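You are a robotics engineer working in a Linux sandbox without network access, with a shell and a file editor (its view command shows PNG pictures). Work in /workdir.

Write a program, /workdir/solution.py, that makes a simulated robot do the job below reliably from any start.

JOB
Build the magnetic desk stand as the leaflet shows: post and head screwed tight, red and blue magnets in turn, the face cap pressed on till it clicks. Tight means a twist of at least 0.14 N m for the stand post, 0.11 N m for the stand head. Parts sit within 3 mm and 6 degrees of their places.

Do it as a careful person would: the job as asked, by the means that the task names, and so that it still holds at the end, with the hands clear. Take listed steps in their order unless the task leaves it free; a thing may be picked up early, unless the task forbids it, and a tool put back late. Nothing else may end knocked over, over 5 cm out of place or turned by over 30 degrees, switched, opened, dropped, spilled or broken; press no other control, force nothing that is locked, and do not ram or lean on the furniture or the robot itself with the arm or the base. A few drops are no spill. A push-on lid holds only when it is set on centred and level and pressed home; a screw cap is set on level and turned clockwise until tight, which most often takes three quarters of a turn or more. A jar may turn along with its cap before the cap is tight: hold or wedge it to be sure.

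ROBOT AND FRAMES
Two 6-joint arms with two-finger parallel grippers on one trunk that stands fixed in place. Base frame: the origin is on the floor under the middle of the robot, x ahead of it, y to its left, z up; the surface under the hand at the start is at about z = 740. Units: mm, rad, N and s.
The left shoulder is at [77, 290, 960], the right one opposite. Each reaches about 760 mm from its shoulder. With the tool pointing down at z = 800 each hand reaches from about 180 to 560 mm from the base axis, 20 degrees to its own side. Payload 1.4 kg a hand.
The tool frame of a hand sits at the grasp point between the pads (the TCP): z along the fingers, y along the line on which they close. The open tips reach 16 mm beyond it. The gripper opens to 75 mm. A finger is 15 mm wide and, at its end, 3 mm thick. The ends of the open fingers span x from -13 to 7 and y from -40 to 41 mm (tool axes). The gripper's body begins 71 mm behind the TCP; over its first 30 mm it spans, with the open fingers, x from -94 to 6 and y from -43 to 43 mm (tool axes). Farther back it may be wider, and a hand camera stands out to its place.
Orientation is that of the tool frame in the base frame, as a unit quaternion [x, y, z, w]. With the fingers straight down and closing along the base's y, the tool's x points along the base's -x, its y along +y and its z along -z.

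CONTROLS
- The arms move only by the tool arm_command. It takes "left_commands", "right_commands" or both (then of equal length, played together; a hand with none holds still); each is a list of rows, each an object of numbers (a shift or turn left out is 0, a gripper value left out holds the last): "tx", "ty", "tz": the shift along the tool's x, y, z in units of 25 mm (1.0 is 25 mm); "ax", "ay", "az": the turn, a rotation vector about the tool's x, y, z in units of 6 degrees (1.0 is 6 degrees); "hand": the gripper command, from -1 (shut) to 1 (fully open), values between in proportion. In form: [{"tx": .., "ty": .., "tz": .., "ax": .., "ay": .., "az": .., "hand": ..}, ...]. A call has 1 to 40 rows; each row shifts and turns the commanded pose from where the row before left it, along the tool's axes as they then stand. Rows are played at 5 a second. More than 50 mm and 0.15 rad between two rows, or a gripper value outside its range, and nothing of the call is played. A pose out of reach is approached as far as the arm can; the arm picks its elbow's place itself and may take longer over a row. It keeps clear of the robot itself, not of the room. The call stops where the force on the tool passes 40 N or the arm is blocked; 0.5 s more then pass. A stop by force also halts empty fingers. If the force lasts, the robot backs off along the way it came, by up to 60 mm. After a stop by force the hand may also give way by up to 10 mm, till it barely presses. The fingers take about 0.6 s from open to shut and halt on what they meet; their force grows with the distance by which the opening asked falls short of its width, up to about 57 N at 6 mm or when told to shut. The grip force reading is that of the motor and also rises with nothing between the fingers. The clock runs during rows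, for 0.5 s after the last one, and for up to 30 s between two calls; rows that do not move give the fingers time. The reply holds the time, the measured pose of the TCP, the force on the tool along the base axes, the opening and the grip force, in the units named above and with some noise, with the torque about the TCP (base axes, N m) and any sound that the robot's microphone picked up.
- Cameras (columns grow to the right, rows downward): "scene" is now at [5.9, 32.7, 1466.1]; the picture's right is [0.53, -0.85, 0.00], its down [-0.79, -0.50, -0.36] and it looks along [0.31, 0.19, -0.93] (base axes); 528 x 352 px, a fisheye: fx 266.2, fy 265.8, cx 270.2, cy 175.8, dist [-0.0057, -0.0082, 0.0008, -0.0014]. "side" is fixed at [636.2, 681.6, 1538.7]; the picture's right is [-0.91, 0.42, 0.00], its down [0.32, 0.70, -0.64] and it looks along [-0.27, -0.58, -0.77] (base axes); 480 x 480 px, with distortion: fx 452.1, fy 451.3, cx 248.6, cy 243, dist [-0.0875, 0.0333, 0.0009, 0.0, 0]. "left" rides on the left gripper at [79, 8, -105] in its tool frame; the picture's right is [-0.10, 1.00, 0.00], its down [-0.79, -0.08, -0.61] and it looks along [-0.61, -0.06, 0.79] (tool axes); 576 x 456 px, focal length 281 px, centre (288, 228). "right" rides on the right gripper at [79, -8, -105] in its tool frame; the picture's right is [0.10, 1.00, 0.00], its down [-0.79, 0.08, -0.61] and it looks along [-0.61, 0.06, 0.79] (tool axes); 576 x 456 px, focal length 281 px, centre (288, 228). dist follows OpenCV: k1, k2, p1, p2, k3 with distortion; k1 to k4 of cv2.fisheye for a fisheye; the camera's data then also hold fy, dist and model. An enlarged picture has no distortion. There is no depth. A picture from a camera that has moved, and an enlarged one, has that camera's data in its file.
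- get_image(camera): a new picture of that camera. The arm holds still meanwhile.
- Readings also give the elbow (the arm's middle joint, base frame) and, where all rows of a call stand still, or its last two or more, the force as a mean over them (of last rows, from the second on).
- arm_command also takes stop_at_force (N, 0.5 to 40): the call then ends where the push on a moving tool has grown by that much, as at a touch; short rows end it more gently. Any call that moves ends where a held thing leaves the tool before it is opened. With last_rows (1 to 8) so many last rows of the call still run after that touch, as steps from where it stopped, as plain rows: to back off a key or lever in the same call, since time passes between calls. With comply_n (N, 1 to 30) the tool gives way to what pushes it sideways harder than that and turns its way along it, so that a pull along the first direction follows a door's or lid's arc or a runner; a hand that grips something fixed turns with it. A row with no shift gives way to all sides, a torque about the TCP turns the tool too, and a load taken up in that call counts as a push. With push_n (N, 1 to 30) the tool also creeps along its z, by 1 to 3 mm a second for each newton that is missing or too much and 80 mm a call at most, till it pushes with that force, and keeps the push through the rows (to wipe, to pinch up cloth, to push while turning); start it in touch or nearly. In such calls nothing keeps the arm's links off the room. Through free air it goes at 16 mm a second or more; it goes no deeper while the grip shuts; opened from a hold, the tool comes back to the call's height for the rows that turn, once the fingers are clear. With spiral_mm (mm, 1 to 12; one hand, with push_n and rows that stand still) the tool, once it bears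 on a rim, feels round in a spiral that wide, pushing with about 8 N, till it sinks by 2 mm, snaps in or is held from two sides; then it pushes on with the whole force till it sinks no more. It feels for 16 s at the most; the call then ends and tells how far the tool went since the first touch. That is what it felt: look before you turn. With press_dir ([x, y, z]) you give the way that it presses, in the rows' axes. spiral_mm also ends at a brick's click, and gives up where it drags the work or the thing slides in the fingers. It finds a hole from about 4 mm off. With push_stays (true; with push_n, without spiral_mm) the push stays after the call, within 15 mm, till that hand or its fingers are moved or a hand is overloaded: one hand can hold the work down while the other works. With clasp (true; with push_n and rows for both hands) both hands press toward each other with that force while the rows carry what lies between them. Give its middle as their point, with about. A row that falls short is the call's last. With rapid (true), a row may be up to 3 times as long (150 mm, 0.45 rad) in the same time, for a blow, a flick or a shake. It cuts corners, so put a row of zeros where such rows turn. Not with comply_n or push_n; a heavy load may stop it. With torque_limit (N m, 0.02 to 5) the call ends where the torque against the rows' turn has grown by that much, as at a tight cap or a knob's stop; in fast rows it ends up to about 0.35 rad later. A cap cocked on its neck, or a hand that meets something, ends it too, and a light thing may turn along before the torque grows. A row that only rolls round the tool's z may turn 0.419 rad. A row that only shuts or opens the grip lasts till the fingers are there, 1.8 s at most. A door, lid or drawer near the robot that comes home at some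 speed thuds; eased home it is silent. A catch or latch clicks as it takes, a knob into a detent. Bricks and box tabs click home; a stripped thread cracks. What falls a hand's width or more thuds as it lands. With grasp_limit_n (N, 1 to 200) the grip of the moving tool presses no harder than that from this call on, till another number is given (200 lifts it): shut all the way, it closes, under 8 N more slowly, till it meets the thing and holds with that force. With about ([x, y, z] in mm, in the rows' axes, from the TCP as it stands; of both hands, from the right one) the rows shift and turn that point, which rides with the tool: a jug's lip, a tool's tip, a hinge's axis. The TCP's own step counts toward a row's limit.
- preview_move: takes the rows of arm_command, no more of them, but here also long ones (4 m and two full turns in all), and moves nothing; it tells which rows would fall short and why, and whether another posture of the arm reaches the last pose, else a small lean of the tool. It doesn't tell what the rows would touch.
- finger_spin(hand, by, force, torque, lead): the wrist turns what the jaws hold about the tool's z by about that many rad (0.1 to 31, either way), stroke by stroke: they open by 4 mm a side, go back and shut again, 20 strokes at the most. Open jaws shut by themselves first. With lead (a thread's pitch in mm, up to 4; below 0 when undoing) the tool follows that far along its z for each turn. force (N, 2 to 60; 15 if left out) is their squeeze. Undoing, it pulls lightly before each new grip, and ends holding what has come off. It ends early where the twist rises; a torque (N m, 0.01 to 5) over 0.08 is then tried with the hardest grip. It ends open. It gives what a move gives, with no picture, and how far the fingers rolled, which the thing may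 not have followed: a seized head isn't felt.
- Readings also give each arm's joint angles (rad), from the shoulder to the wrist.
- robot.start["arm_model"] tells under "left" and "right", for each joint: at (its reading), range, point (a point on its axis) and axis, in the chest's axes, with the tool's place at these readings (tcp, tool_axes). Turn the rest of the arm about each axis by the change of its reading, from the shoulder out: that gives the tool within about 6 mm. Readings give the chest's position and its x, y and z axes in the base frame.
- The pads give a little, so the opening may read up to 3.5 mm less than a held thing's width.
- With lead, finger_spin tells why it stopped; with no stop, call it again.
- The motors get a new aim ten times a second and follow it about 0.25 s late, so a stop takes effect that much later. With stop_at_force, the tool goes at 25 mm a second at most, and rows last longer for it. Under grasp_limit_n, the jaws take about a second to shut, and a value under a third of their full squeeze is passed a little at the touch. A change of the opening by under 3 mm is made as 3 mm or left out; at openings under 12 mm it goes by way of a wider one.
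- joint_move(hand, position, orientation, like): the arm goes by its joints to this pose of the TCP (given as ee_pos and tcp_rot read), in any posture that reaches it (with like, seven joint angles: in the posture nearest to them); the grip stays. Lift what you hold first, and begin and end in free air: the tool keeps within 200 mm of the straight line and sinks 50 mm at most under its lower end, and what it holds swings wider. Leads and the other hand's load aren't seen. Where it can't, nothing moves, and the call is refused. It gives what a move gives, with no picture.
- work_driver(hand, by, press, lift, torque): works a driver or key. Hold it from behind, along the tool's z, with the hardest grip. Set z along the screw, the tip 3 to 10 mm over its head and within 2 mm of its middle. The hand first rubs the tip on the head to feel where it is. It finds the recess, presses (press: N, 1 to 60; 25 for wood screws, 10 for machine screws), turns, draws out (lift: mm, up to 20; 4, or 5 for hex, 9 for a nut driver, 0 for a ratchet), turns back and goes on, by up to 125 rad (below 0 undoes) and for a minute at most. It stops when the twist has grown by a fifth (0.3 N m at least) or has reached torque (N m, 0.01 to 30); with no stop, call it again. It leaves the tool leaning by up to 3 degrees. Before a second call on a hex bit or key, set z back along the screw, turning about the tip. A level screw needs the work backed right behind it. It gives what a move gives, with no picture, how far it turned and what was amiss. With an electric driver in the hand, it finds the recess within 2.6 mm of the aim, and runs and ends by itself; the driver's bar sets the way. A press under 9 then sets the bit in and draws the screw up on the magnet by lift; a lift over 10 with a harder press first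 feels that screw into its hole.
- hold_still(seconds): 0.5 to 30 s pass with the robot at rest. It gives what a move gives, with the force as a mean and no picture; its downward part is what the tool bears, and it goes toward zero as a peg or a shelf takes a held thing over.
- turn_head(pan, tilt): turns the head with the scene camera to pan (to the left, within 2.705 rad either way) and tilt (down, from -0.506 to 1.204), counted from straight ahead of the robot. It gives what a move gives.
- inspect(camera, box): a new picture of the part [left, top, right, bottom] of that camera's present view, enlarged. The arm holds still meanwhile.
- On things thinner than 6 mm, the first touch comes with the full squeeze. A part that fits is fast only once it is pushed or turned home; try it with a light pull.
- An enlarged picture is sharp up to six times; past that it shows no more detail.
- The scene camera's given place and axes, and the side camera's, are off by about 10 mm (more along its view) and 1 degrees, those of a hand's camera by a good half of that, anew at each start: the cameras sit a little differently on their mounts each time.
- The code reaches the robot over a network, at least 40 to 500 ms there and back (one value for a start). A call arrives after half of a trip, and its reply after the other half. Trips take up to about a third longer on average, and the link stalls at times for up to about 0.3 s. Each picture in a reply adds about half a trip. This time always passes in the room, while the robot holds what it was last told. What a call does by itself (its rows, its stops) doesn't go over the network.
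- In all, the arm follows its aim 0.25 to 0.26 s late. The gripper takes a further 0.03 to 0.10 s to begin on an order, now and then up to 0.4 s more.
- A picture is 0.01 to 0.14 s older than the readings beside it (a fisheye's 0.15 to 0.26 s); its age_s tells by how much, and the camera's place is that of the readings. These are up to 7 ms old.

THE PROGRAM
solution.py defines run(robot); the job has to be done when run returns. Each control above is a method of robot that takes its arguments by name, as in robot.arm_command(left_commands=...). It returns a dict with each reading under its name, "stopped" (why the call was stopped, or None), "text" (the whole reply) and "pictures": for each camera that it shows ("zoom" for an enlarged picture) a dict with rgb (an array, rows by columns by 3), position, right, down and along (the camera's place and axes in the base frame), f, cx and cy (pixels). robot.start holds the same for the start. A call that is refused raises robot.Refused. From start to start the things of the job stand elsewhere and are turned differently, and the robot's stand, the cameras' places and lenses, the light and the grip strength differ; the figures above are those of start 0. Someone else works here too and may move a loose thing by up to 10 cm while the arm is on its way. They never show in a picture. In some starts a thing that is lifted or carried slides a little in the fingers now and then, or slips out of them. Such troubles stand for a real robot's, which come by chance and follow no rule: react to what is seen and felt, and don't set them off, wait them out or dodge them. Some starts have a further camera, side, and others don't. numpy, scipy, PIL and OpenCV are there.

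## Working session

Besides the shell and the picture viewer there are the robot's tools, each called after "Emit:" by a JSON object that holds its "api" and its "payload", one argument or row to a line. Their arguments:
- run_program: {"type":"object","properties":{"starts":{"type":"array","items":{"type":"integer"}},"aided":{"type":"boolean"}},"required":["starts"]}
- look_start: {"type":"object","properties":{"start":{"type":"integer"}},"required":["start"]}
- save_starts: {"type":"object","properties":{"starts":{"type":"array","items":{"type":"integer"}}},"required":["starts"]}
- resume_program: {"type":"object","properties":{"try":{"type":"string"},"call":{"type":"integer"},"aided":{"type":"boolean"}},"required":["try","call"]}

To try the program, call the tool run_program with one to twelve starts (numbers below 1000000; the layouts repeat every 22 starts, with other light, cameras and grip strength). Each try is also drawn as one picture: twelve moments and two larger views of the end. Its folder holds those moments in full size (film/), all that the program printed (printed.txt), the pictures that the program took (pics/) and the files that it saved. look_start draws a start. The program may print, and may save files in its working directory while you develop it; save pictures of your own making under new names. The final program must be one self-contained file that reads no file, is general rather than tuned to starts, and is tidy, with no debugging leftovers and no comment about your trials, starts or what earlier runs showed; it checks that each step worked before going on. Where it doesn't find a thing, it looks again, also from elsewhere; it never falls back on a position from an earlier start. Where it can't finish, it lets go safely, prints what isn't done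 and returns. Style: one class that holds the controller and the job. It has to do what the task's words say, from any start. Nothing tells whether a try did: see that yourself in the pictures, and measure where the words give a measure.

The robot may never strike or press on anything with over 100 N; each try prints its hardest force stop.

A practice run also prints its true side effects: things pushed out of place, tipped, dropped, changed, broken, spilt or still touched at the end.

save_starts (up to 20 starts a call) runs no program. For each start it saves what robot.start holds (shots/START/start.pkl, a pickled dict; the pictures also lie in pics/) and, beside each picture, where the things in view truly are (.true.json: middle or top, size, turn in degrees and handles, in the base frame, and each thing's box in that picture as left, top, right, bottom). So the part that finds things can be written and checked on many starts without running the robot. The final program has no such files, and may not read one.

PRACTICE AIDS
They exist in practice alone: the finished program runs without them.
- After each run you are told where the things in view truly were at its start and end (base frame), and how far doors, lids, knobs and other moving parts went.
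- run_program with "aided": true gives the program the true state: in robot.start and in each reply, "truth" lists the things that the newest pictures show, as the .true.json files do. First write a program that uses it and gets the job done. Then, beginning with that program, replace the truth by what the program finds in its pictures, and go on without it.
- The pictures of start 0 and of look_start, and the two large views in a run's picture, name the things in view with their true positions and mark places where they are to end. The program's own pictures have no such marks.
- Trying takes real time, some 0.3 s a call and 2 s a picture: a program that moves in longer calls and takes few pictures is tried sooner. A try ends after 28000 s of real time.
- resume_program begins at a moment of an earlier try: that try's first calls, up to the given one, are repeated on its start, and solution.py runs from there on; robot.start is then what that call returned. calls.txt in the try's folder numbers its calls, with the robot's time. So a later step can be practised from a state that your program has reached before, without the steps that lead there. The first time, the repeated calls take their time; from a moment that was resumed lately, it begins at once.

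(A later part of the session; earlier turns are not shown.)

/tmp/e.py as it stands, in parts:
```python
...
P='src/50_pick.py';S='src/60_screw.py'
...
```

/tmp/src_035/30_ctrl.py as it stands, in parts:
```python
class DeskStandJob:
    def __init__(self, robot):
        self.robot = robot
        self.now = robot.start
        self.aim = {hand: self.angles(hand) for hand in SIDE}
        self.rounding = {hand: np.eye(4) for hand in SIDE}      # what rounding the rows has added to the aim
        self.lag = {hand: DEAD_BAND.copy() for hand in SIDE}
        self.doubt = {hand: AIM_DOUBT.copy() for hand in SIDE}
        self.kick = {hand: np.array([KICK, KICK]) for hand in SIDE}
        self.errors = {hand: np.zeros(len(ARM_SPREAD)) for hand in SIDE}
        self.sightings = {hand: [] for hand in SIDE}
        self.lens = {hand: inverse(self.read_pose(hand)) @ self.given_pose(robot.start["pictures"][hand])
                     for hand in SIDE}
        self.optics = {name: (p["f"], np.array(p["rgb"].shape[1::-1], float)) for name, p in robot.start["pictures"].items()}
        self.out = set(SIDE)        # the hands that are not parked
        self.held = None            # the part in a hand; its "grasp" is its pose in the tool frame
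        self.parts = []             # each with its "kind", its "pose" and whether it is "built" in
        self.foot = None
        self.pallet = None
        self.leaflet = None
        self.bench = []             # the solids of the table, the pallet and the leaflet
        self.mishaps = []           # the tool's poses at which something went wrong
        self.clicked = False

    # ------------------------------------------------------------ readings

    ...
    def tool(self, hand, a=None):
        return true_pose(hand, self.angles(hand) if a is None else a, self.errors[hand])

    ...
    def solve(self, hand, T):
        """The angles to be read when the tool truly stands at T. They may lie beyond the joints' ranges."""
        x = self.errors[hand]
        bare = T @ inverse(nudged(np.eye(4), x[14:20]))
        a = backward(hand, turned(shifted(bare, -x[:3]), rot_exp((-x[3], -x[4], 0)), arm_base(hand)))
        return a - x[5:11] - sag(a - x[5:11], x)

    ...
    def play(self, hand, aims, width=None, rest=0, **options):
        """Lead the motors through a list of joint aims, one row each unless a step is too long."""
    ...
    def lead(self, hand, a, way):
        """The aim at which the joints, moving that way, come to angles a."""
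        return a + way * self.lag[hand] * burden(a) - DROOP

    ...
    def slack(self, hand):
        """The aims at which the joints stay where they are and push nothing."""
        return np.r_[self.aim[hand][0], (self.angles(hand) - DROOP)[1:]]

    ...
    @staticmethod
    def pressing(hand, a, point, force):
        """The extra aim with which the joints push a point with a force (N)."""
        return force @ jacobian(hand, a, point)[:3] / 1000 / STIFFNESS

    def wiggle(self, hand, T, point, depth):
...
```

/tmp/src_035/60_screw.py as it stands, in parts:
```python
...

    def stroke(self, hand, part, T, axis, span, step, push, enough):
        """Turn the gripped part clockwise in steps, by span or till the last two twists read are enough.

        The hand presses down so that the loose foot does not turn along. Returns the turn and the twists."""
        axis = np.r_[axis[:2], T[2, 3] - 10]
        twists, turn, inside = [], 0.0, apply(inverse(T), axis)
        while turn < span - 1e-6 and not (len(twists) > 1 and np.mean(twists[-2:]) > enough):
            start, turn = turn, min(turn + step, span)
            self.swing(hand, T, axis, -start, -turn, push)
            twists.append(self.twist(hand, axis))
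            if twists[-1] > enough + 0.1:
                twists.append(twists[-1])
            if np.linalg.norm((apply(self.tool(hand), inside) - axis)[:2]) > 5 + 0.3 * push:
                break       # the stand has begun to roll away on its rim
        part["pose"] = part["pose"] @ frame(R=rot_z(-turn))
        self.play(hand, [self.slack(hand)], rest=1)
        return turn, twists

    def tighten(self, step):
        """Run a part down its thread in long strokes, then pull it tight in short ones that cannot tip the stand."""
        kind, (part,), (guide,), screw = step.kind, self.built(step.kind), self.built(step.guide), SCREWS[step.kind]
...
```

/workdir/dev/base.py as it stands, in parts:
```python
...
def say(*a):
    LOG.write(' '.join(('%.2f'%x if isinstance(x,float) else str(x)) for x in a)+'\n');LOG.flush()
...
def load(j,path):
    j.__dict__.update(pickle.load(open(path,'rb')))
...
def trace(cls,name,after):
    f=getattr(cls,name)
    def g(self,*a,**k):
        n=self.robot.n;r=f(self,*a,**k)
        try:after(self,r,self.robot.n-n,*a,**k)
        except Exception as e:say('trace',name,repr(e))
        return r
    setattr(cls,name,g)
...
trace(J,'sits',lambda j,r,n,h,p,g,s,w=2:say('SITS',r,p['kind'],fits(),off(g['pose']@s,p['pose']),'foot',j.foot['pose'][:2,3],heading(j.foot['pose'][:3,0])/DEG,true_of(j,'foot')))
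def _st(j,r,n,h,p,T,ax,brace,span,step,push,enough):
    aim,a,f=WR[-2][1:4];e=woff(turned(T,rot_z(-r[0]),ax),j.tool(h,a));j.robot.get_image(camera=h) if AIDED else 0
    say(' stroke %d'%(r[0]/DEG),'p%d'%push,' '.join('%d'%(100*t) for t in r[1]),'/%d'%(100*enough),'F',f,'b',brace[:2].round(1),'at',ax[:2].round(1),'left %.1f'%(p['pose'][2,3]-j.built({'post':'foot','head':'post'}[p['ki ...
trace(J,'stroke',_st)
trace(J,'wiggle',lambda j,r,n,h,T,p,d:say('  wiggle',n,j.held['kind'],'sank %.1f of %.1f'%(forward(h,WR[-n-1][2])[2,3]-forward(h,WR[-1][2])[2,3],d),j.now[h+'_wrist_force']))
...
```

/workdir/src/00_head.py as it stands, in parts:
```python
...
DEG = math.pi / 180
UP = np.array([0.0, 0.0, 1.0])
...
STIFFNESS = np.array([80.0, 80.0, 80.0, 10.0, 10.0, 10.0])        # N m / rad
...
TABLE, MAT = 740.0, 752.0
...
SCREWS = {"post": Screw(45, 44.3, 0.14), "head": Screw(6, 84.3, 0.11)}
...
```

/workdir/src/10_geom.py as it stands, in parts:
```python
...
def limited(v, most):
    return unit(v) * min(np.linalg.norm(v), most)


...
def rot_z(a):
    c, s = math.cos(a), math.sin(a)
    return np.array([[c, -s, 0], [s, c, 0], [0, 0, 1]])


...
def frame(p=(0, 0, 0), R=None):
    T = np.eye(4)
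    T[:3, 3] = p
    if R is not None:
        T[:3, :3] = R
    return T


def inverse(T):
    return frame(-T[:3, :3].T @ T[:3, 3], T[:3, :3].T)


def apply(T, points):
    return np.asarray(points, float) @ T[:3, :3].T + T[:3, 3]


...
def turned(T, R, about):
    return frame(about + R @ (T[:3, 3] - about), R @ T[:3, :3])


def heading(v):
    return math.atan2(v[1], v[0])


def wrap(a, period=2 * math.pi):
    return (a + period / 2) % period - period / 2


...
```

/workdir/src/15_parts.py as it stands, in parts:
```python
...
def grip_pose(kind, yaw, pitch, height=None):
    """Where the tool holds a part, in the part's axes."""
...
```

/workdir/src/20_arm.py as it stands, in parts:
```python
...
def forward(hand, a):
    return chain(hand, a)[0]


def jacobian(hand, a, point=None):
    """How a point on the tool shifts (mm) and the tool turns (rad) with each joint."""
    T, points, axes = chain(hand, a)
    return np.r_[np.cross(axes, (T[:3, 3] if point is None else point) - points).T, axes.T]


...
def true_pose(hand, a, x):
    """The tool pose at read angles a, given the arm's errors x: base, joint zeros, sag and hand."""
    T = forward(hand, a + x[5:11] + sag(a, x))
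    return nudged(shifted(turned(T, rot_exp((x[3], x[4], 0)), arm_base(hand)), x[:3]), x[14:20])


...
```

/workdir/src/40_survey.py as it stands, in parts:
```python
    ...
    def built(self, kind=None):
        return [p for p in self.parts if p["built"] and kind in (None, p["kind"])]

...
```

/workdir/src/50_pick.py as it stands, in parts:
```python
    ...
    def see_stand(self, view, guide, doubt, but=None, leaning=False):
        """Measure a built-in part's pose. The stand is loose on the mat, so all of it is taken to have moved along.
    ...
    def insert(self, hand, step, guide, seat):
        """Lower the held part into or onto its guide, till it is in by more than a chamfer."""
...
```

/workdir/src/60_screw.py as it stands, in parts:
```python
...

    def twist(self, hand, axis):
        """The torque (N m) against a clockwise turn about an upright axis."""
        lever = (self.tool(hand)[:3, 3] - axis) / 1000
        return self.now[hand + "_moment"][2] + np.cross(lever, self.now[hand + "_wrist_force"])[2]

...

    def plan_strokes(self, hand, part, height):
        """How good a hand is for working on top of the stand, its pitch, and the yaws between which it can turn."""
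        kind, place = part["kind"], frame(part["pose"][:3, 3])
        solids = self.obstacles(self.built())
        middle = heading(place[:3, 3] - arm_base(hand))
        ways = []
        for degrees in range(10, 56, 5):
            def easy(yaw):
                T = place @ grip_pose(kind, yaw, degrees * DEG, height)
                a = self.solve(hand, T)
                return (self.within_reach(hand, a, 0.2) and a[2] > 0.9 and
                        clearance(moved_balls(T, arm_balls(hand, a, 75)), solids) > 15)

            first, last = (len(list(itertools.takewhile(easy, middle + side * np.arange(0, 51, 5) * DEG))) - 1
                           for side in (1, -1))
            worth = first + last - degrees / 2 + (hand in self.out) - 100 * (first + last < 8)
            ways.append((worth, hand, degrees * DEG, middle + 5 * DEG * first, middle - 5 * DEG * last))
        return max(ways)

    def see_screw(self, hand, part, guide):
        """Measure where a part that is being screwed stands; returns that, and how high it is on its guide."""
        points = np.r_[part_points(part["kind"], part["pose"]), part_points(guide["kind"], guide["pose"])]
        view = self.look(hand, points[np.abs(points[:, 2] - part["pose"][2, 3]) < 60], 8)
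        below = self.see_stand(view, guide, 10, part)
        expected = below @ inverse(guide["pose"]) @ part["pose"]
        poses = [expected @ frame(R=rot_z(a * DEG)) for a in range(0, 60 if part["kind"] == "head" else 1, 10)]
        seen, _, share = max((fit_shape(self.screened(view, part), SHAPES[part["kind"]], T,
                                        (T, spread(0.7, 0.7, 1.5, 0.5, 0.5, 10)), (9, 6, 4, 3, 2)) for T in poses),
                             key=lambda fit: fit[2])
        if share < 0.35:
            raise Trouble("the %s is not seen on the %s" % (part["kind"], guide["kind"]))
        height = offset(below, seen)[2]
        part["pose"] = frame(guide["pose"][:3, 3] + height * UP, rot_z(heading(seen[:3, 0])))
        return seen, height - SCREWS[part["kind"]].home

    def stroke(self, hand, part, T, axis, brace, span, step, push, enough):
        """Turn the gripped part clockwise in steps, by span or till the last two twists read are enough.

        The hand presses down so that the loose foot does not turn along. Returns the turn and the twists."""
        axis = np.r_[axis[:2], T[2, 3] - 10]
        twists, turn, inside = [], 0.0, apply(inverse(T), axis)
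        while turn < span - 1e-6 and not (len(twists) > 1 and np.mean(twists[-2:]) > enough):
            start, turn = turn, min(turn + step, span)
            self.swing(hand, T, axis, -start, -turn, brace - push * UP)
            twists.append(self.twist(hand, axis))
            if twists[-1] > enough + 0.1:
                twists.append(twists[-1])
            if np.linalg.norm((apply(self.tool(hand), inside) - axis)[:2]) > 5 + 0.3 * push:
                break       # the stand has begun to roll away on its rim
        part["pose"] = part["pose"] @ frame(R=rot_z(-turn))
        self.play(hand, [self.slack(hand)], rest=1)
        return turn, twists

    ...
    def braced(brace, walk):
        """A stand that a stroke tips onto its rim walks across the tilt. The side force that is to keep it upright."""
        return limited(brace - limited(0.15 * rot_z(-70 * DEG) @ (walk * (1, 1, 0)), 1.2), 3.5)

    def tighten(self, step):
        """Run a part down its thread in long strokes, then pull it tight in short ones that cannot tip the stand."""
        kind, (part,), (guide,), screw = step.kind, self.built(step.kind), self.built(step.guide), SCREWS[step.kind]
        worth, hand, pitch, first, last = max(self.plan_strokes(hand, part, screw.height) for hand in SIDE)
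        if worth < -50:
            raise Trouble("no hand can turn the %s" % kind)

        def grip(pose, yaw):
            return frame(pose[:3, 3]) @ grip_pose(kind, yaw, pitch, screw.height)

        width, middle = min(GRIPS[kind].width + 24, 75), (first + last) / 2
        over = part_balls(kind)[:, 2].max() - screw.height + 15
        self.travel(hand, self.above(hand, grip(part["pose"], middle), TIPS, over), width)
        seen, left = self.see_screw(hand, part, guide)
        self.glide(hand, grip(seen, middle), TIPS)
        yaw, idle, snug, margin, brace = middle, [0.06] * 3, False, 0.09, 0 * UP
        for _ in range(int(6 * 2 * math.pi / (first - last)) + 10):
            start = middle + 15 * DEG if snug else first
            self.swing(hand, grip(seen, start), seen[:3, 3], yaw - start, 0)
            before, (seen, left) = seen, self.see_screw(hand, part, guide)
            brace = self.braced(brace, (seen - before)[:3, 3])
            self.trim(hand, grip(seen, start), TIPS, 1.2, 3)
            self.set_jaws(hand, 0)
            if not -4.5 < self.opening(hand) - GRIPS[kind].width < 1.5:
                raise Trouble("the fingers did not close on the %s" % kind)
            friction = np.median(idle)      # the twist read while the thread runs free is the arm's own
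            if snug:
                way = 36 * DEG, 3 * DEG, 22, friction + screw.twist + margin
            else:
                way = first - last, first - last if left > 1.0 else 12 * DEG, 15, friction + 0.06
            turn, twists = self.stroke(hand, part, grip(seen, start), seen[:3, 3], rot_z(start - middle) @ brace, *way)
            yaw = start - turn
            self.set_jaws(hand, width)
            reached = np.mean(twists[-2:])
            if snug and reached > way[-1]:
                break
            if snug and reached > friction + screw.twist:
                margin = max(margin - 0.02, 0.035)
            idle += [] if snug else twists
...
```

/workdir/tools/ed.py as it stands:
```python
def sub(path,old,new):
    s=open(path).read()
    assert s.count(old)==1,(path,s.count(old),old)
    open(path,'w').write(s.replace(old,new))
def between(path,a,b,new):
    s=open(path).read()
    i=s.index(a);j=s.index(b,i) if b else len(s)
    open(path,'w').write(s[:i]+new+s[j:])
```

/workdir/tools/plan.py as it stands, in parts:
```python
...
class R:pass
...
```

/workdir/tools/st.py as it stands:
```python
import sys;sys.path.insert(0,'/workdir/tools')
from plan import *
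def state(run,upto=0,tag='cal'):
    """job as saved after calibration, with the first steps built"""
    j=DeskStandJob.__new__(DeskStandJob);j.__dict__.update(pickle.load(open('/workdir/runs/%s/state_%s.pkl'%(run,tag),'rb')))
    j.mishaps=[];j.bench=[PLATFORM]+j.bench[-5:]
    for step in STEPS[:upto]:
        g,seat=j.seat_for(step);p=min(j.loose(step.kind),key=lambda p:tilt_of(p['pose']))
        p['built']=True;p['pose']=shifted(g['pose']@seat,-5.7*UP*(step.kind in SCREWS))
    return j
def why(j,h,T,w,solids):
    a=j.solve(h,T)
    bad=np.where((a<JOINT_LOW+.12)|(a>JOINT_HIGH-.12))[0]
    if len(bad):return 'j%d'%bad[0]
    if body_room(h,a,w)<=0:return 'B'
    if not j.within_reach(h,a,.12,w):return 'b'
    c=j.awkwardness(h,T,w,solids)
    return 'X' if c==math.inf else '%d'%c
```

View /workdir/runs/036_start10/film.png

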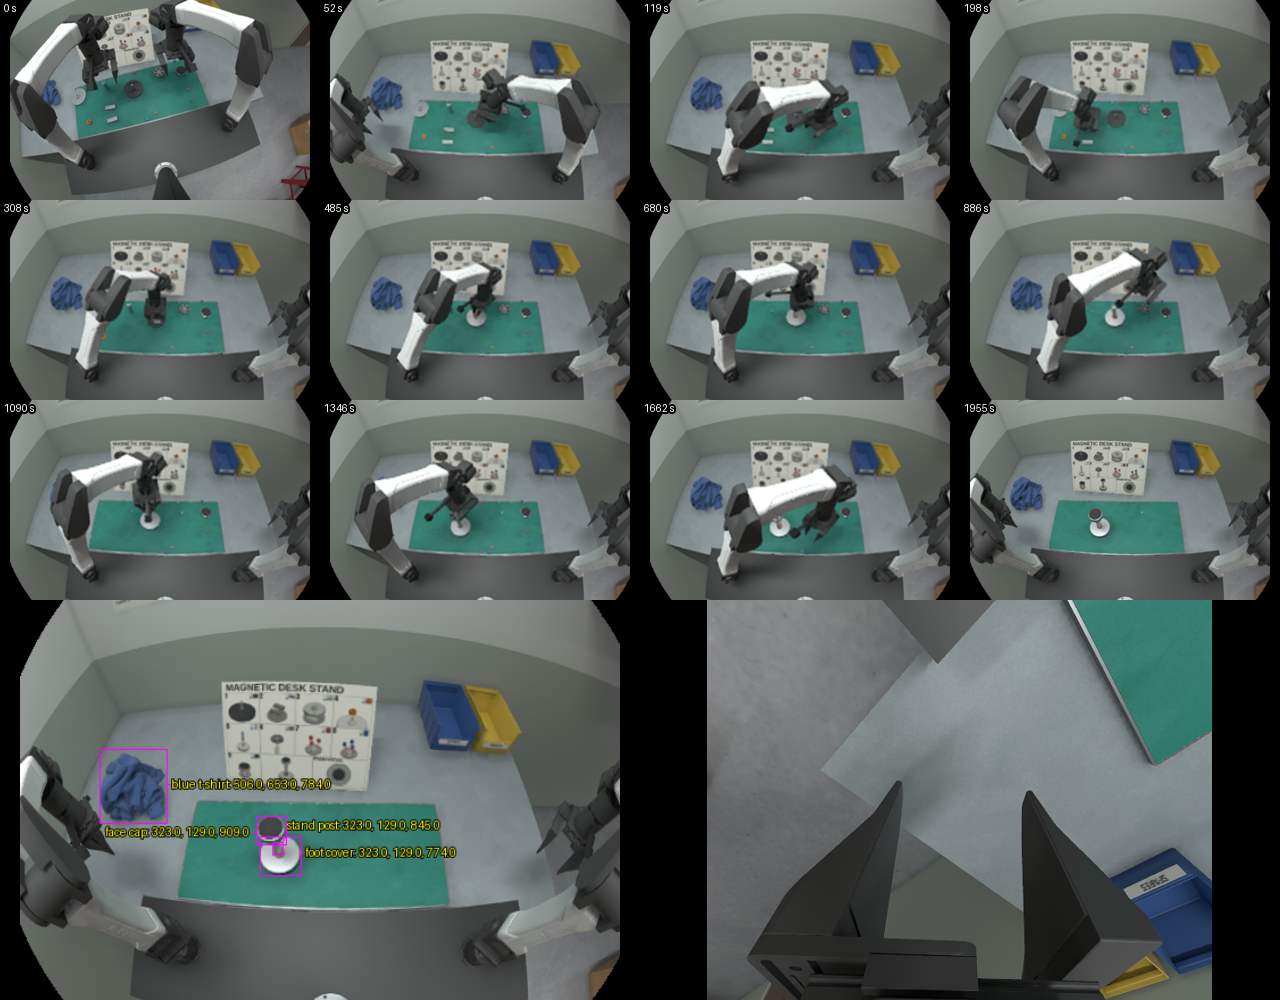

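```bash
cd /workdir && ls tools && cat > tools/walk.py <<'E'
import sys;sys.path.insert(0,'/workdir/tools')
from st import *
run=sys.argv[1];lo,hi=int(sys.argv[2]),int(sys.argv[3])
WR=pickle.load(open('/workdir/runs/%s/wr.pkl'%run,'rb'));S=pickle.load(open('/workdir/runs/%s/state_cal.pkl'%run,'rb'))
idx=[i for i,w in enumerate(WR) if w[3][2]>9]
G=grip_pose('head',0,10*DEG,6);c=apply(inverse(G),(0,0,16.7))
groups=[i for i in idx if i-1 not in idx]
for g in groups[lo:hi]:
    e=g
    while e+1 in idx:e+=1
    h=WR[g][0];x=S['errors'][h];T0=true_pose(h,WR[g-2][2],x)
    for i,n in ((g-2,'open'),(g-1,'shut'),(g,'first'),(e,'last'),(e+1,'slack'),(e+2,'opened')):
        if n=='first' and e==g:continue
        T=true_pose(h,WR[i][2],x);P=T@inverse(G);R=rot_z(heading(P[:3,0]))
        print('%6s'%n,(apply(T,c)-apply(T0,c)).round(1),'yaw %d'%(heading(P[:3,0])/DEG),'lean(grip)',(R.T@P[:3,2]/DEG)[:2].round(1),'F',WR[i][3],'M(grip)',(R.T@WR[i][4]).round(2))
    print()
E
python3 tools/walk.py 036_start10 26 34
```

```text
__pycache__
c3.py
camerr.py
ed.py
kfit.py
lagfit.py
lg.sh
m1.py
m2.py
m3.py
m4.py
m5.py
m6.py
m7.py
m8.py
m9.py
mont.py
odd.py
plan.py
plot.py
shapefit.py
st.py
sv.py
tiles.py
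truth.py
vis.py
wg.py
  open [0. 0. 0.] yaw 11 lean(grip) [ 0.8 -1.3] F [-1.0, -0.2, 0.3] M(grip) [0.02 0.03 0.  ]
  shut [ 0.1 -0.5 -0. ] yaw 11 lean(grip) [ 0.8 -1.2] F [-1.0, -0.7, 0.1] M(grip) [0.08 0.   0.  ]
  last [-3.6 -0.3 -2. ] yaw -88 lean(grip) [0.9 1. ] F [0.7, -0.9, 13.9] M(grip) [ 0.89 -0.06  0.05]
 slack [-0.2  0.2  0.2] yaw -88 lean(grip) [0.9 0.1] F [-1.4, 0.2, 2.8] M(grip) [0.27 0.   0.03]
opened [-0.4  0.3  0.4] yaw -88 lean(grip) [0.9 0.2] F [1.1, -0.4, -0.5] M(grip) [-0.   -0.01  0.02]

  open [0. 0. 0.] yaw 11 lean(grip) [ 0.7 -1.6] F [-0.6, -0.5, -0.4] M(grip) [ 0.02  0.03 -0.02]
  shut [ 0.3 -0.8  0.2] yaw 11 lean(grip) [ 0.6 -1.4] F [-0.2, 0.5, -0.3] M(grip) [0.06 0.01 0.01]
  last [-4.2 -1.4 -1.9] yaw -88 lean(grip) [0.8 0.9] F [-0.7, -0.7, 13.5] M(grip) [ 0.89 -0.06  0.06]
 slack [-0.5 -1.   0.7] yaw -88 lean(grip) [0.7 0. ] F [0.0, -0.1, 4.2] M(grip) [0.33 0.01 0.02]
opened [-0.7 -0.9  0.9] yaw -88 lean(grip) [0.7 0.1] F [-0.5, 0.5, -0.6] M(grip) [-0.01  0.01  0.03]

  open [0. 0. 0.] yaw 11 lean(grip) [ 0.3 -1.2] F [-0.9, 0.3, -1.4] M(grip) [ 0.03  0.03 -0.01]
  shut [0.  0.  0.2] yaw 11 lean(grip) [ 0.2 -1.2] F [-0.1, -0.3, 0.2] M(grip) [0.14 0.01 0.  ]
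 first [-2.5 -2.8 -1.5] yaw 0 lean(grip) [ 0.5 -0.5] F [2.1, -1.6, 15.0] M(grip) [ 0.88 -0.01  0.06]
  last [-7.6  1.4 -1.6] yaw -88 lean(grip) [0.9 1.4] F [-0.7, 0.3, 13.8] M(grip) [ 0.88 -0.04  0.09]
 slack [-4.4  1.7  0.8] yaw -88 lean(grip) [1.  0.5] F [-0.9, 0.3, 3.6] M(grip) [ 0.29 -0.02 -0.01]
opened [-4.6  1.8  1. ] yaw -88 lean(grip) [1.  0.5] F [0.7, 0.1, 0.2] M(grip) [0.02 0.02 0.01]

  open [0. 0. 0.] yaw 11 lean(grip) [ 0.9 -1.8] F [-0.1, 0.4, -0.6] M(grip) [-0.   -0.01 -0.01]
  shut [-0.1  0.2  0.2] yaw 11 lean(grip) [ 0.9 -1.8] F [0.6, -1.0, 0.1] M(grip) [-0.03 -0.01 -0.01]
 first [-3.1 -1.6 -1.4] yaw 0 lean(grip) [ 0.9 -0.5] F [2.2, -1.2, 16.3] M(grip) [0.93 0.08 0.04]
  last [-7.6  2.7 -1.3] yaw -88 lean(grip) [1.4 1.3] F [-0.3, -1.3, 14.1] M(grip) [0.85 0.04 0.07]
 slack [-4.1  3.4  0.9] yaw -88 lean(grip) [1.5 0.5] F [0.4, -0.7, 3.7] M(grip) [ 0.3   0.05 -0.02]
opened [-4.4  3.6  1. ] yaw -88 lean(grip) [1.5 0.6] F [0.0, 0.8, 0.1] M(grip) [-0.02 -0.01 -0.02]

  open [0. 0. 0.] yaw 11 lean(grip) [ 1.1 -1.7] F [-0.1, -0.2, -0.5] M(grip) [0.02 0.04 0.  ]
  shut [-0.1  0.4  0.1] yaw 11 lean(grip) [ 1.  -1.8] F [-0.6, 0.6, 0.2] M(grip) [-0.04  0.02  0.04]
 first [-3.4 -1.6 -2.1] yaw 0 lean(grip) [ 0.7 -0.5] F [2.4, -1.5, 15.1] M(grip) [0.82 0.25 0.04]
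  last [-7.3  1.8 -2. ] yaw -88 lean(grip) [0.8 1.3] F [0.2, 0.4, 14.9] M(grip) [ 0.88 -0.02  0.04]
 slack [-3.9  2.2  0. ] yaw -88 lean(grip) [0.9 0.5] F [-1.3, 1.0, 4.6] M(grip) [ 0.35 -0.    0.01]
opened [-4.1  2.3  0.2] yaw -88 lean(grip) [0.9 0.5] F [-0.4, 0.8, -0.4] M(grip) [0.01 0.02 0.01]

  open [0. 0. 0.] yaw 11 lean(grip) [ 0.8 -1.8] F [-1.1, 0.5, -0.4] M(grip) [-0.01 -0.04  0.01]
  shut [0.  0.1 0.1] yaw 11 lean(grip) [ 0.8 -1.8] F [-0.4, -0.4, -0.5] M(grip) [0.01 0.03 0.02]
 first [-2.5 -2.2 -1.4] yaw 0 lean(grip) [ 0.9 -0.7] F [1.4, -1.1, 17.4] M(grip) [0.97 0.13 0.05]
  last [-5.9  0.6 -1.6] yaw -47 lean(grip) [1.7 0.1] F [-0.1, 0.9, 15.1] M(grip) [ 0.77 -0.22  0.16]
 slack [-4.3  1.8  0.5] yaw -47 lean(grip) [ 1.7 -0.4] F [0.0, 0.7, 1.9] M(grip) [ 0.27 -0.07  0.01]
opened [-4.2  1.9  0.7] yaw -47 lean(grip) [ 1.7 -0.5] F [-0.6, 0.7, 0.1] M(grip) [0.03 0.03 0.01]

  open [0. 0. 0.] yaw -23 lean(grip) [ 1.8 -1. ] F [0.6, -0.7, -0.4] M(grip) [ 0.01 -0.03 -0.01]
  shut [-0.2 -0.3 -0.1] yaw -23 lean(grip) [ 1.8 -0.9] F [-0.3, -0.2, 0.7] M(grip) [ 0.02  0.02 -0.04]
 first [-6.4 -3.  -3.8] yaw -26 lean(grip) [ 1.1 -0. ] F [1.1, -1.9, 21.2] M(grip) [0.84 0.37 0.11]
  last [-12.6   2.7  -3.7] yaw -46 lean(grip) [2.8 0.4] F [-0.8, -0.9, 20.9] M(grip) [ 1.   -0.22  0.17]
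 slack [-10.6   4.   -0.8] yaw -46 lean(grip) [ 2.7 -0.3] F [-0.3, -0.1, 4.1] M(grip) [ 0.32 -0.03  0.02]
opened [-10.5   4.2  -0.6] yaw -46 lean(grip) [ 2.7 -0.3] F [0.1, -0.2, -0.5] M(grip) [ 0.01 -0.02 -0.03]

  open [0. 0. 0.] yaw -23 lean(grip) [ 2.5 -0.9] F [-1.9, -0.2, -0.8] M(grip) [0.01 0.03 0.04]
  shut [-0.3 -0.5  0.1] yaw -23 lean(grip) [ 2.5 -0.9] F [-0.8, -1.3, -0.5] M(grip) [0.05 0.   0.02]
 first [-4.7 -3.1 -3.6] yaw -25 lean(grip) [ 1.2 -0. ] F [2.9, -2.8, 21.4] M(grip) [0.86 0.33 0.22]
  last [-6.8 -2.9 -3.4] yaw -40 lean(grip) [1.1 0.4] F [0.0, -1.6, 20.0] M(grip) [ 0.85 -0.06  0.27]
 slack [-3.7 -1.8 -0.2] yaw -40 lean(grip) [ 0.6 -0.2] F [0.1, -1.0, 4.8] M(grip) [0.3  0.   0.03]
opened [-3.6 -1.7  0. ] yaw -40 lean(grip) [ 0.6 -0.3] F [0.6, 0.1, 0.2] M(grip) [0. 0. 0.]
```

```bash
cd /workdir && cat > tools/walk2.py <<'E'
import sys;sys.path.insert(0,'/workdir/tools')
from st import *
for run in sys.argv[1:]:
  WR=pickle.load(open('/workdir/runs/%s/wr.pkl'%run,'rb'));S=pickle.load(open('/workdir/runs/%s/state_cal.pkl'%run,'rb'))
  idx=[i for i,w in enumerate(WR) if w[3][2]>9]
  groups=[i for i in idx if i+1 not in idx]
  print(run)
  for e in groups[::3]+groups[-1:]:
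    h,aim,a,F,M,_=WR[e];x=S['errors'][h];T=forward(h,a);R=rot_z(heading(np.cross(T[:3,1],UP)))
    g=e
    while g-1 in idx:g-=1
    roll=lambda i:math.degrees(true_pose(h,WR[i][2],x)[2,1])
    tau=jacobian(h,a).T@np.r_[np.array(F)/1000,M]
    print(e,h[0],'yaw%4d'%(heading(R[:,0])/DEG),'F',(R.T@F).round(1),'M',(R.T@M).round(2),'roll %.1f>%.1f'%(roll(g-1),roll(e)),'tau',tau[3:].round(2),'K*d',((a-aim)*STIFFNESS)[3:].round(2))
E
python3 tools/walk2.py 036_start10 036_start36 036_start37
```

```text
036_start10
200 l yaw -90 F [ 1.1 -2.1 12.1] M [0.3  0.15 0.05] roll 0.1>-0.7 tau [-0.13  0.12 -0.03] K*d [-0.49  0.31 -0.14]
219 l yaw -90 F [ 1.7 -0.7 13.5] M [0.39 0.23 0.09] roll 0.5>-1.1 tau [-0.5   0.34  0.01] K*d [-0.46  0.33 -0.12]
238 l yaw -90 F [ 2.5 -0.9 13.9] M [0.41 0.23 0.1 ] roll 0.6>-1.0 tau [-0.62  0.23  0.  ] K*d [-0.49  0.34 -0.12]
256 l yaw -90 F [ 2.3 -1.3 12.8] M [0.44 0.15 0.05] roll 0.6>-1.2 tau [-0.56  0.15  0.03] K*d [-0.55  0.37 -0.11]
276 l yaw -90 F [ 2.8  0.2 14.2] M [0.36 0.17 0.02] roll 0.5>-1.2 tau [-0.85  0.24  0.11] K*d [-0.56  0.41 -0.14]
307 l yaw -32 F [ 2.6 -1.3 18.7] M [0.35 0.13 0.31] roll 0.3>-0.8 tau [-0.77  0.25 -0.27] K*d [-0.34  0.44 -0.43]
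358 l yaw -89 F [ 0.7 -0.8 14.3] M [ 0.74 -0.02  0.05] roll 1.6>-0.9 tau [-0.73  0.53  0.09] K*d [-0.7   0.56 -0.12]
380 l yaw -90 F [ 0.8 -0.1 14.4] M [ 0.9  -0.05  0.08] roll 1.6>-0.7 tau [-1.04  0.67  0.13] K*d [-0.99  0.78 -0.01]
406 l yaw -89 F [ 0.9 -0.3 13.9] M [ 0.9  -0.01  0.07] roll 1.2>-1.1 tau [-0.96  0.65  0.12] K*d [-0.99  0.77 -0.08]
429 l yaw -90 F [ 0.7 -0.7 13.5] M [ 0.89 -0.03  0.06] roll 1.4>-0.9 tau [-0.87  0.6   0.11] K*d [-0.99  0.77 -0.03]
474 l yaw -89 F [-0.4  0.2 14.9] M [0.88 0.01 0.04] roll 1.8>-1.3 tau [-0.85  0.87  0.17] K*d [-0.86  0.78 -0.05]
514 l yaw -41 F [ 1.1 -1.2 20. ] M [ 0.85 -0.03  0.27] roll 0.9>-0.4 tau [-0.61  0.78 -0.09] K*d [-0.39  0.93 -0.3 ]
708 l yaw -35 F [-0.9  0.1 17.5] M [-0.01  0.08  0.04] roll -0.7>-0.9 tau [-0.03  0.07 -0.02] K*d [-0.4   0.01  0.01]
036_start36
186 l yaw -89 F [ 1.3 -0.2 16.4] M [0.2  0.01 0.05] roll 0.6>-0.5 tau [-0.31  0.11 -0.02] K*d [-0.09  0.18 -0.26]
207 l yaw -89 F [-0.5 -2.2 12.7] M [0.33 0.04 0.07] roll 0.5>-0.6 tau [ 0.29  0.2  -0.11] K*d [-0.11  0.17 -0.19]
224 l yaw -89 F [-1.7 -3.3 12.8] M [ 0.39 -0.03  0.06] roll 0.1>-0.6 tau [ 0.59  0.23 -0.14] K*d [-0.13  0.12 -0.23]
242 l yaw -89 F [ 1.6 -1.1 15.8] M [0.3  0.03 0.03] roll 0.6>-0.5 tau [-0.23  0.05 -0.03] K*d [-0.16  0.16 -0.26]
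285 l yaw -89 F [ 1.3 -1.5 14.3] M [ 0.26 -0.05  0.08] roll 1.0>-0.6 tau [-0.13 -0.06 -0.1 ] K*d [-0.38  0.1  -0.22]
315 l yaw -31 F [-0.8 -1.9 17.9] M [0.37 0.08 0.31] roll 0.0>-0.5 tau [ 0.33  0.01 -0.34] K*d [ 0.01  0.13 -0.54]
378 r yaw  -7 F [-2.6 -1.9 14.9] M [-0.1  -0.16  0.05] roll -0.2>-0.1 tau [ 0.38 -0.02 -0.14] K*d [-0.49  0.17 -0.21]
399 r yaw  -7 F [-1.5 -0.5 14.5] M [-0.6   0.15  0.05] roll -1.1>-0.7 tau [ 0.56 -0.13 -0.21] K*d [-0.49  0.03 -0.24]
423 r yaw  -7 F [-1.5 -0.3 14.2] M [-0.55  0.15  0.05] roll -1.1>-0.8 tau [ 0.49 -0.09 -0.19] K*d [-0.46  0.07 -0.28]
465 r yaw  -8 F [-2.  -2.1 14.4] M [-0.2  -0.06  0.06] roll -0.6>-0.4 tau [ 0.52 -0.11 -0.18] K*d [-0.38  0.22 -0.18]
509 r yaw  -6 F [-0.4 -0.7 14.1] M [-0.45  0.34  0.2 ] roll -1.2>-1.1 tau [ 0.44 -0.05 -0.33] K*d [-0.4   0.06 -0.38]
907 r yaw  40 F [ 0.   0.8 16.9] M [-0.    0.03 -0.02] roll 0.3>0.4 tau [-0.77  0.19  0.07] K*d [-0.76  0.05 -0.01]
036_start37
201 l yaw -94 F [ 0.9 -1.3 13.6] M [0.11 0.16 0.03] roll 1.0>-0.9 tau [ 0.13  0.16 -0.06] K*d [-0.21  0.19 -0.22]
219 l yaw -94 F [ 0.2 -0.9 13.2] M [0.09 0.12 0.03] roll 0.3>-0.9 tau [ 0.14  0.25 -0.04] K*d [-0.36  0.2  -0.19]
237 l yaw -94 F [ 1.5 -0.4 15.3] M [0.09 0.2  0.06] roll 0.3>-0.8 tau [-0.1   0.23 -0.04] K*d [-0.33  0.27 -0.18]
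257 l yaw -95 F [ 1.5 -0.5 13.1] M [0.15 0.12 0.06] roll 0.0>-1.0 tau [-0.17  0.15 -0.04] K*d [-0.41  0.23 -0.13]
285 l yaw -94 F [ 0.7 -1.2 12.7] M [0.23 0.15 0.05] roll 0.0>-1.1 tau [ 0.06  0.24 -0.06] K*d [-0.43  0.24 -0.15]
316 l yaw -37 F [ 2.1  0.1 20.9] M [0.19 0.06 0.31] roll -0.2>-0.9 tau [-0.34  0.36 -0.24] K*d [-0.1   0.43 -0.38]
369 l yaw -93 F [-2.  -2.9 14.1] M [-0.11 -0.06  0.05] roll -0.9>-1.0 tau [ 0.75 -0.02 -0.19] K*d [-0.08  0.15 -0.23]
389 l yaw -93 F [-2.5 -3.8 14.4] M [-0.04 -0.1   0.07] roll -0.6>-0.9 tau [ 0.88 -0.04 -0.23] K*d [-0.1   0.14 -0.21]
410 l yaw -93 F [-2.1 -2.1 13.2] M [ 0.01 -0.1   0.06] roll -0.6>-0.7 tau [ 0.48  0.1  -0.14] K*d [-0.21  0.21 -0.23]
447 l yaw -93 F [-2.9 -1.6 15.9] M [-0.49 -0.06  0.07] roll -1.1>-1.2 tau [ 0.88  0.01 -0.24] K*d [-0.04  0.12 -0.28]
485 l yaw -28 F [ 2.6 -0.4 12. ] M [0.11 0.09 0.2 ] roll -0.3>-0.6 tau [-0.73  0.24 -0.15] K*d [-0.07  0.15 -0.29]
872 l yaw -44 F [ 1.  -0.4 15.8] M [0.01 0.02 0.05] roll 0.2>0.0 tau [-0.83  0.08 -0.02] K*d [-0.72  0.11  0.05]
```

```bash
cd /workdir && ls -d runs/03[3-5]* && cat > tools/walk3.py <<'E'
import sys,re;sys.path.insert(0,'/workdir/tools')
from st import *
for run in sys.argv[1:]:
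  WR=pickle.load(open('/workdir/runs/%s/wr.pkl'%run,'rb'));S=pickle.load(open('/workdir/runs/%s/state_cal.pkl'%run,'rb'))
  yaw=lambda i:heading(np.cross(forward(WR[i][0],WR[i][2])[:3,1],UP))
  idx=[i for i,w in enumerate(WR) if w[3][2]>5 and w[5] is None and w[0]==WR[i-1][0] and wrap(yaw(i)-yaw(i-1))<-1.2]
  at=[np.array(m.split(),float) for m in re.findall(r' stroke .* at \[([^\]]*)\]',open('/workdir/runs/%s/log.txt'%run).read())]
  print(run,len(idx),len(at))
  idx=[i for i in idx if forward(WR[i][0],WR[i][2])[2,3]>875]
  for e in idx[:7]:
    h,aim,a,F,M,_=WR[e];x=S['errors'][h];G=grip_pose('head',0,10*DEG,6)
    def lean(i):
        T=true_pose(h,WR[i][2],x);return np.array([math.degrees(math.atan2(np.cross(T[:3,1],UP)@T[:3,2],-T[2,2])),math.degrees(T[2,1])]).round(1)
    pos=lambda i:apply(true_pose(h,WR[i][2],x)@inverse(G),(0,0,16.7))
    R=rot_z(yaw(e));Mf=np.array(M)+np.cross(0.15*UP,F);cop=R.T@np.cross(UP,Mf)/(F[2]+3.5)*1000
    nxt=[i for i in idx if i>e]
    print(e,h[0],'F',(R.T@F).round(1),'M',(R.T@M).round(2),'cop',cop[:2].round(),'pitch,roll',lean(e-1),lean(e),'walk',(pos(nxt[0]-1)-pos(e-1))[:2].round(1) if nxt else '')
E
python3 tools/walk3.py $(cd runs; ls -d 035*) 036_start10 036_start24 036_start37 2>&1 | sed 's/  */ /g'
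```

```text
runs/033_start2
runs/034_start0
runs/034_start10
runs/034_start12
runs/034_start2
runs/034_start6
runs/035_start10
runs/035_start14
runs/035_start2
runs/035_start20
runs/035_start5
035_start10 11 0
035_start14 11 0
035_start2 11 0
035_start20 12 0
035_start5 11 0
036_start10 25 34
344 l F [-1.4 -3. 9.5] M [ 0.6 -0.09 0.02] cop [23. 81.] pitch,roll [10.9 0.8] [ 9. -0.9] walk [-2.8 4.9]
351 l F [ 0.1 -1.3 14.4] M [ 0.7 -0.09 0.08] cop [ 4. 50.] pitch,roll [9.6 1.7] [ 8.9 -0.7] walk [-1.7 4. ]
358 l F [ 0.7 -0.8 14.3] M [ 0.74 -0.02 0.05] cop [-5. 48.] pitch,roll [9.6 1.6] [ 9.1 -0.9] walk [-3.8 4.1]
366 l F [-0.2 -0.2 13.7] M [ 0.81 -0.11 0.06] cop [ 8. 49.] pitch,roll [9.2 1.6] [ 9.4 -0.9] walk [-1. 2.9]
372 l F [ 0.2 -0.5 13.4] M [ 0.82 -0.02 0.06] cop [-1. 53.] pitch,roll [9.8 1. ] [ 9.5 -1.1] walk [-4.7 4.2]
380 l F [ 0.8 -0.1 14.4] M [ 0.9 -0.05 0.08] cop [-4. 51.] pitch,roll [9.5 1.6] [ 9.4 -0.7] walk [-1.3 2.4]
387 l F [ 2. -0.1 14.3] M [0.9 0.02 0.1 ] cop [-18. 51.] pitch,roll [9.9 1.1] [ 9.5 -1. ] walk [-1.7 3.3]
036_start24 23 33
343 l F [-0.6 -3.2 10.3] M [ 0.53 -0.16 0.07] cop [18. 73.] pitch,roll [10.6 0.4] [ 9.6 -0.4] walk [0.4 0.9]
350 l F [ 0.7 -3. 13.8] M [ 0.58 -0.14 0.08] cop [ 2. 60.] pitch,roll [10.4 0.5] [ 9.5 -0.5] walk [-0.8 1.1]
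356 l F [ 0.1 -2.1 13.1] M [ 0.59 -0.14 0.06] cop [ 8. 55.] pitch,roll [10.3 0.8] [ 8.9 -0.5] walk [-1.5 2.5]
363 l F [-0.9 -3. 14. ] M [ 0.7 -0.32 0.07] cop [26. 65.] pitch,roll [9.9 1.1] [ 9. -0.4] walk [0. 3.4]
370 l F [ 0.4 -1.6 12.3] M [ 0.68 -0.17 0.06] cop [ 7. 58.] pitch,roll [10.5 1.4] [ 9.2 -0.8] walk [-5.4 3.3]
377 l F [ 0.3 -0.9 13.4] M [ 0.78 -0.29 0.1 ] cop [14. 54.] pitch,roll [9.6 1.6] [ 8.9 -0.6] walk [-2. 3.5]
384 l F [-0.4 -0.8 14.1] M [ 0.83 -0.19 0.11] cop [15. 54.] pitch,roll [9.8 1.4] [ 8.7 -0.5] walk [-2.2 2.7]
036_start37 22 32
353 l F [-1.2 -1. 14.9] M [-0.44 0.03 0.07] cop [ 9. -16.] pitch,roll [14.4 -0.8] [15.3 -0.8] walk [-0.5 -1.1]
360 l F [-2.4 -3.3 13.7] M [-0.17 -0.06 0.06] cop [24. 19.] pitch,roll [13.8 -0.6] [14.9 -1.1] walk [-0.5 0.6]
369 l F [-2. -2.9 14.1] M [-0.11 -0.06 0.05] cop [20. 19.] pitch,roll [14.3 -0.9] [14.9 -1. ] walk [-0.5 -1. ]
376 l F [-2.5 -0.5 13.7] M [-0.62 0.14 0.1 ] cop [ 14. -31.] pitch,roll [14.3 -0.9] [15.3 -1.2] walk [-1.4 0.4]
383 l F [-2.1 -1.3 16.1] M [-0.14 -0.09 0.1 ] cop [21. 3.] pitch,roll [13.3 -0.7] [14.6 -0.8] walk [1.9 0.2]
389 l F [-2.5 -3.8 14.4] M [-0.04 -0.1 0.07] cop [26. 29.] pitch,roll [14.2 -0.6] [15.1 -0.9] walk [-0.1 0. ]
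397 l F [-1.3 -0.6 15.2] M [-0.62 0.06 0.11] cop [ 7. -29.] pitch,roll [14.5 -0.9] [15.7 -0.9] walk [-1.2 -0.2]
```

```bash
cd /workdir && rm -rf /tmp/src_036 && cp -r src /tmp/src_036
python3 - <<'E'
import sys;sys.path.insert(0,'tools')
from ed import *
sub('src/30_ctrl.py','''    def pressing(hand, a, point, force):
        """The extra aim with which the joints push a point with a force (N)."""
        return force @ jacobian(hand, a, point)[:3] / 1000 / STIFFNESS
''','''    def pressing(hand, a, point, force, moment=0 * UP):
        """The extra aim with which the joints push a point with a force (N) and turn it with a moment (N m)."""
        return np.r_[force / 1000, moment] @ jacobian(hand, a, point) / STIFFNESS
''')
sub('src/30_ctrl.py','''        self.clicked = False

''','''        self.brace = np.zeros(3)    # the moment with which a hand keeps the stand flat while it screws
        self.clicked = False

''')
between('src/60_screw.py','    def twist(','    def plan_strokes','''    def moment_about(self, hand, point):
        lever = (self.tool(hand)[:3, 3] - point) / 1000
        return self.now[hand + "_moment"] + np.cross(lever, self.now[hand + "_wrist_force"])

    def swing(self, hand, T, axis, start, end, push=0.0):
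        """Lead the tool about an upright axis from one angle to another, both counted from T, pushing down.

        While it pushes it braces, as far as it can: a grip gives way about the line on which it closes."""
        turns = np.linspace(start, end, int(abs(end - start) / (0.07 if push else 0.12)) + 2)
        path = np.array([self.solve(hand, turned(T, rot_z(turn), axis)) for turn in turns])
        ways = np.clip(np.gradient(path, axis=0) / (abs(turns[1] - turns[0]) + 1e-9) / 0.02, -1, 1)
        aims = []
        for a, way, turn in zip(path, ways, turns):
            facing = rot_z(turn) @ np.cross(T[:3, 1], UP)
            brace = facing * (facing @ self.brace if push else 0)
            aims.append(self.lead(hand, a, way) + self.pressing(hand, a, axis, -push * UP, brace))
        self.play(hand, aims, rest=1)

''')
between('src/60_screw.py','    def stroke(','    def tighten','''    def stroke(self, hand, part, T, axis, span, step, push, enough):
        """Turn the gripped part clockwise in steps, by span or till the last two twists read are enough.

        The hand presses down so that the loose foot does not turn along, and braces against what would tip it onto
        its rim. Returns the turn and the twists."""
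        axis = np.r_[axis[:2], T[2, 3] - 10]
        twists, turn, inside = [], 0.0, apply(inverse(T), axis)
        while turn < span - 1e-6 and not (len(twists) > 1 and np.mean(twists[-2:]) > enough):
            start, turn = turn, min(turn + step, span)
            self.swing(hand, T, axis, -start, -turn, push)
            moment, facing = self.moment_about(hand, (*axis[:2], MAT)), np.cross(self.tool(hand)[:3, 1], UP)
            self.brace = limited(self.brace + 0.5 * facing * (facing @ moment), 1.0)
            twists += [moment[2]] * (2 if moment[2] > enough + 0.1 else 1)
            if np.linalg.norm((apply(self.tool(hand), inside) - axis)[:2]) > 5 + 0.3 * push:
                break       # the stand has begun to roll away
        part["pose"] = part["pose"] @ frame(R=rot_z(-turn))
        self.play(hand, [self.slack(hand)], rest=1)
        return turn, twists

''')
sub('src/60_screw.py','''        yaw, idle, snug, margin, brace = middle, [0.06] * 3, False, 0.09, 0 * UP
''','''        yaw, idle, snug, margin, self.brace = middle, [0.06] * 3, False, 0.09, np.zeros(3)
''')
sub('src/60_screw.py','''            before, (seen, left) = seen, self.see_screw(hand, part, guide)
            brace = self.braced(brace, (seen - before)[:3, 3])
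''','''            seen, left = self.see_screw(hand, part, guide)
''')
sub('src/60_screw.py','first - last if left > 1.0 else 12 * DEG','(first - last) / 3 if left > 1.0 else 12 * DEG')
sub('src/60_screw.py',', rot_z(start - middle) @ brace, *way)',', *way)')
sub('src/60_screw.py','below = self.see_stand(view, guide, 10, part)','below = self.see_stand(view, guide, 14, part)')
s=open('dev/base.py').read()
i=s.index('def _st(');k=s.index("trace(J,'stroke',_st)")
s=s[:i]+'''def _st(j,r,n,h,p,T,ax,span,step,push,enough):
    cops=[]
    for w in WR[-n:-1][::max(1,(n-1)//3)]:
        P=j.tool(h,w[2]);R=rot_z(heading(np.cross(P[:3,1],UP)));Mf=w[4]+np.cross((P[:3,3]-(*ax[:2],MAT))/1000,w[3])
        cops.append('%d,%d'%tuple((R.T@np.cross(UP,Mf))[:2]/(w[3][2]+3.5)*1000))
    say(' stroke %d'%(r[0]/DEG),'p%d'%push,' '.join('%d'%(100*t) for t in r[1]),'/%d'%(100*enough),'Fz %d'%WR[-2][3][2],'cop',' '.join(cops),'b',j.brace[:2].round(1),'at',ax[:2].round(1),'left %.1f'%(p['pose'][2,3]-j.built({'post':'foot','head':'post'}[p['kind']])[0]['pose'][2,3]-SCREWS[p['kind']].home),'#',j.robot.n)
'''+s[k:]
open('dev/base.py','w').write(s)
E
W=220 tools/lg.sh 036_start37 'TROUBLE|see .*post|PICK (post|blue)'; W=220 tools/lg.sh 036_start36 'TROUBLE|PICK (blue)'; cat runs/03[4-6]*/log.txt | grep -E '^ see' | awk '{k=$3; v=$4; n[k]++; if(!(k in m)||v<m[k])m[k]=v; s[k]+=v} END{for(k in n)print k,n[k],m[k],s[k]/n[k]}'
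```

```text
TROUBLE the post is not where it was v48 post 0.29
TROUBLE the post is not where it was v51 post 0.28
 see v54 post 0.42 [465.73 134.09 751.97] tilt 0.08
 see v55 post 0.50 [465.82 134. 751.92] tilt 0.09
PICK post left cost 1.89 pitch 10 lean 0 at [464. 135. 752.] calls 6 open 18.90 grasp [10.28 0. 60.96] # 247
PICK blue right cost 21.58 pitch 20 lean 0 at [ 317. -161. 752.] calls 11 open 10.80 grasp [ 5.49 0. 23.54] # 735
PICK blue right cost 25.10 pitch 20 lean 0 at [ 294. -268. 752.] calls 14 open 10.80 grasp [ 5.38 -0. 23.42] # 769
PICK blue right cost 9.20 pitch 80 lean 90 at [ 226. -202. 746.] calls 17 open 10.50 grasp [ 2.91 0. 16.73] # 808
TROUBLE the fingers did not close on the blue v137 red 0.75
TROUBLE the fingers did not close on the blue v141 red 0.73
TROUBLE the fingers did not close on the blue v145 red 0.76
TROUBLE the fingers did not close on the blue v149 red 0.74
PICK blue right cost 30.62 pitch 90 lean 90 at [287. 19. 758.] calls 7 open 10.80 grasp [ 6.17 -0. 13.43] # 954
PICK blue right cost 30.17 pitch -45 lean 0 at [ 418. -217. 758.] calls 17 open 10.50 grasp [-3.73 0. 21.8 ] # 982
PICK blue left cost 23.72 pitch 20 lean 0 at [272. -1. 752.] calls 10 open 10.80 grasp [ 5.09 0. 22.67] # 1004
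TROUBLE the ballast is not where it was v22 ballast 0.26
PICK blue right cost 20.07 pitch 20 lean 0 at [ 560. -238. 740.] calls 9 open 10.70 grasp [ 5.42 0. 23.43] # 753
PICK blue right cost 26.49 pitch 10 lean 0 at [ 280. -263. 752.] calls 6 open 10.70 grasp [ 3.95 0. 22.88] # 785
PICK blue right cost 9.70 pitch 75 lean 90 at [213. -54. 746.] calls 6 open 10.90 grasp [ 1.38 0. 13.07] # 812
TROUBLE the fingers did not close on the blue v134 red 0.86
TROUBLE the fingers did not close on the blue v138 red 0.87
TROUBLE the fingers did not close on the blue v142 red 0.86
TROUBLE the fingers did not close on the blue v146 red 0.84
PICK blue right cost 30.47 pitch 90 lean 90 at [282. 25. 758.] calls 16 open 10.70 grasp [ 7.43 -0. 12.57] # 973
PICK blue right cost 28.26 pitch -40 lean 0 at [ 446. -216. 758.] calls 19 open 10.70 grasp [-2.61 -0. 22.53] # 1003
PICK blue left cost 22.84 pitch 20 lean 0 at [302. -19. 752.] calls 18 open 10.70 grasp [ 5.03 -0. 23.44] # 1033
ballast 60 0.66 0.790833
cap 24 0.68 0.735
red 197 0.59 0.788122
ring 33 0.68 0.773333
head 36 0.75 0.847778
post 28 0.42 0.555357
cover 48 0.47 0.546458
```

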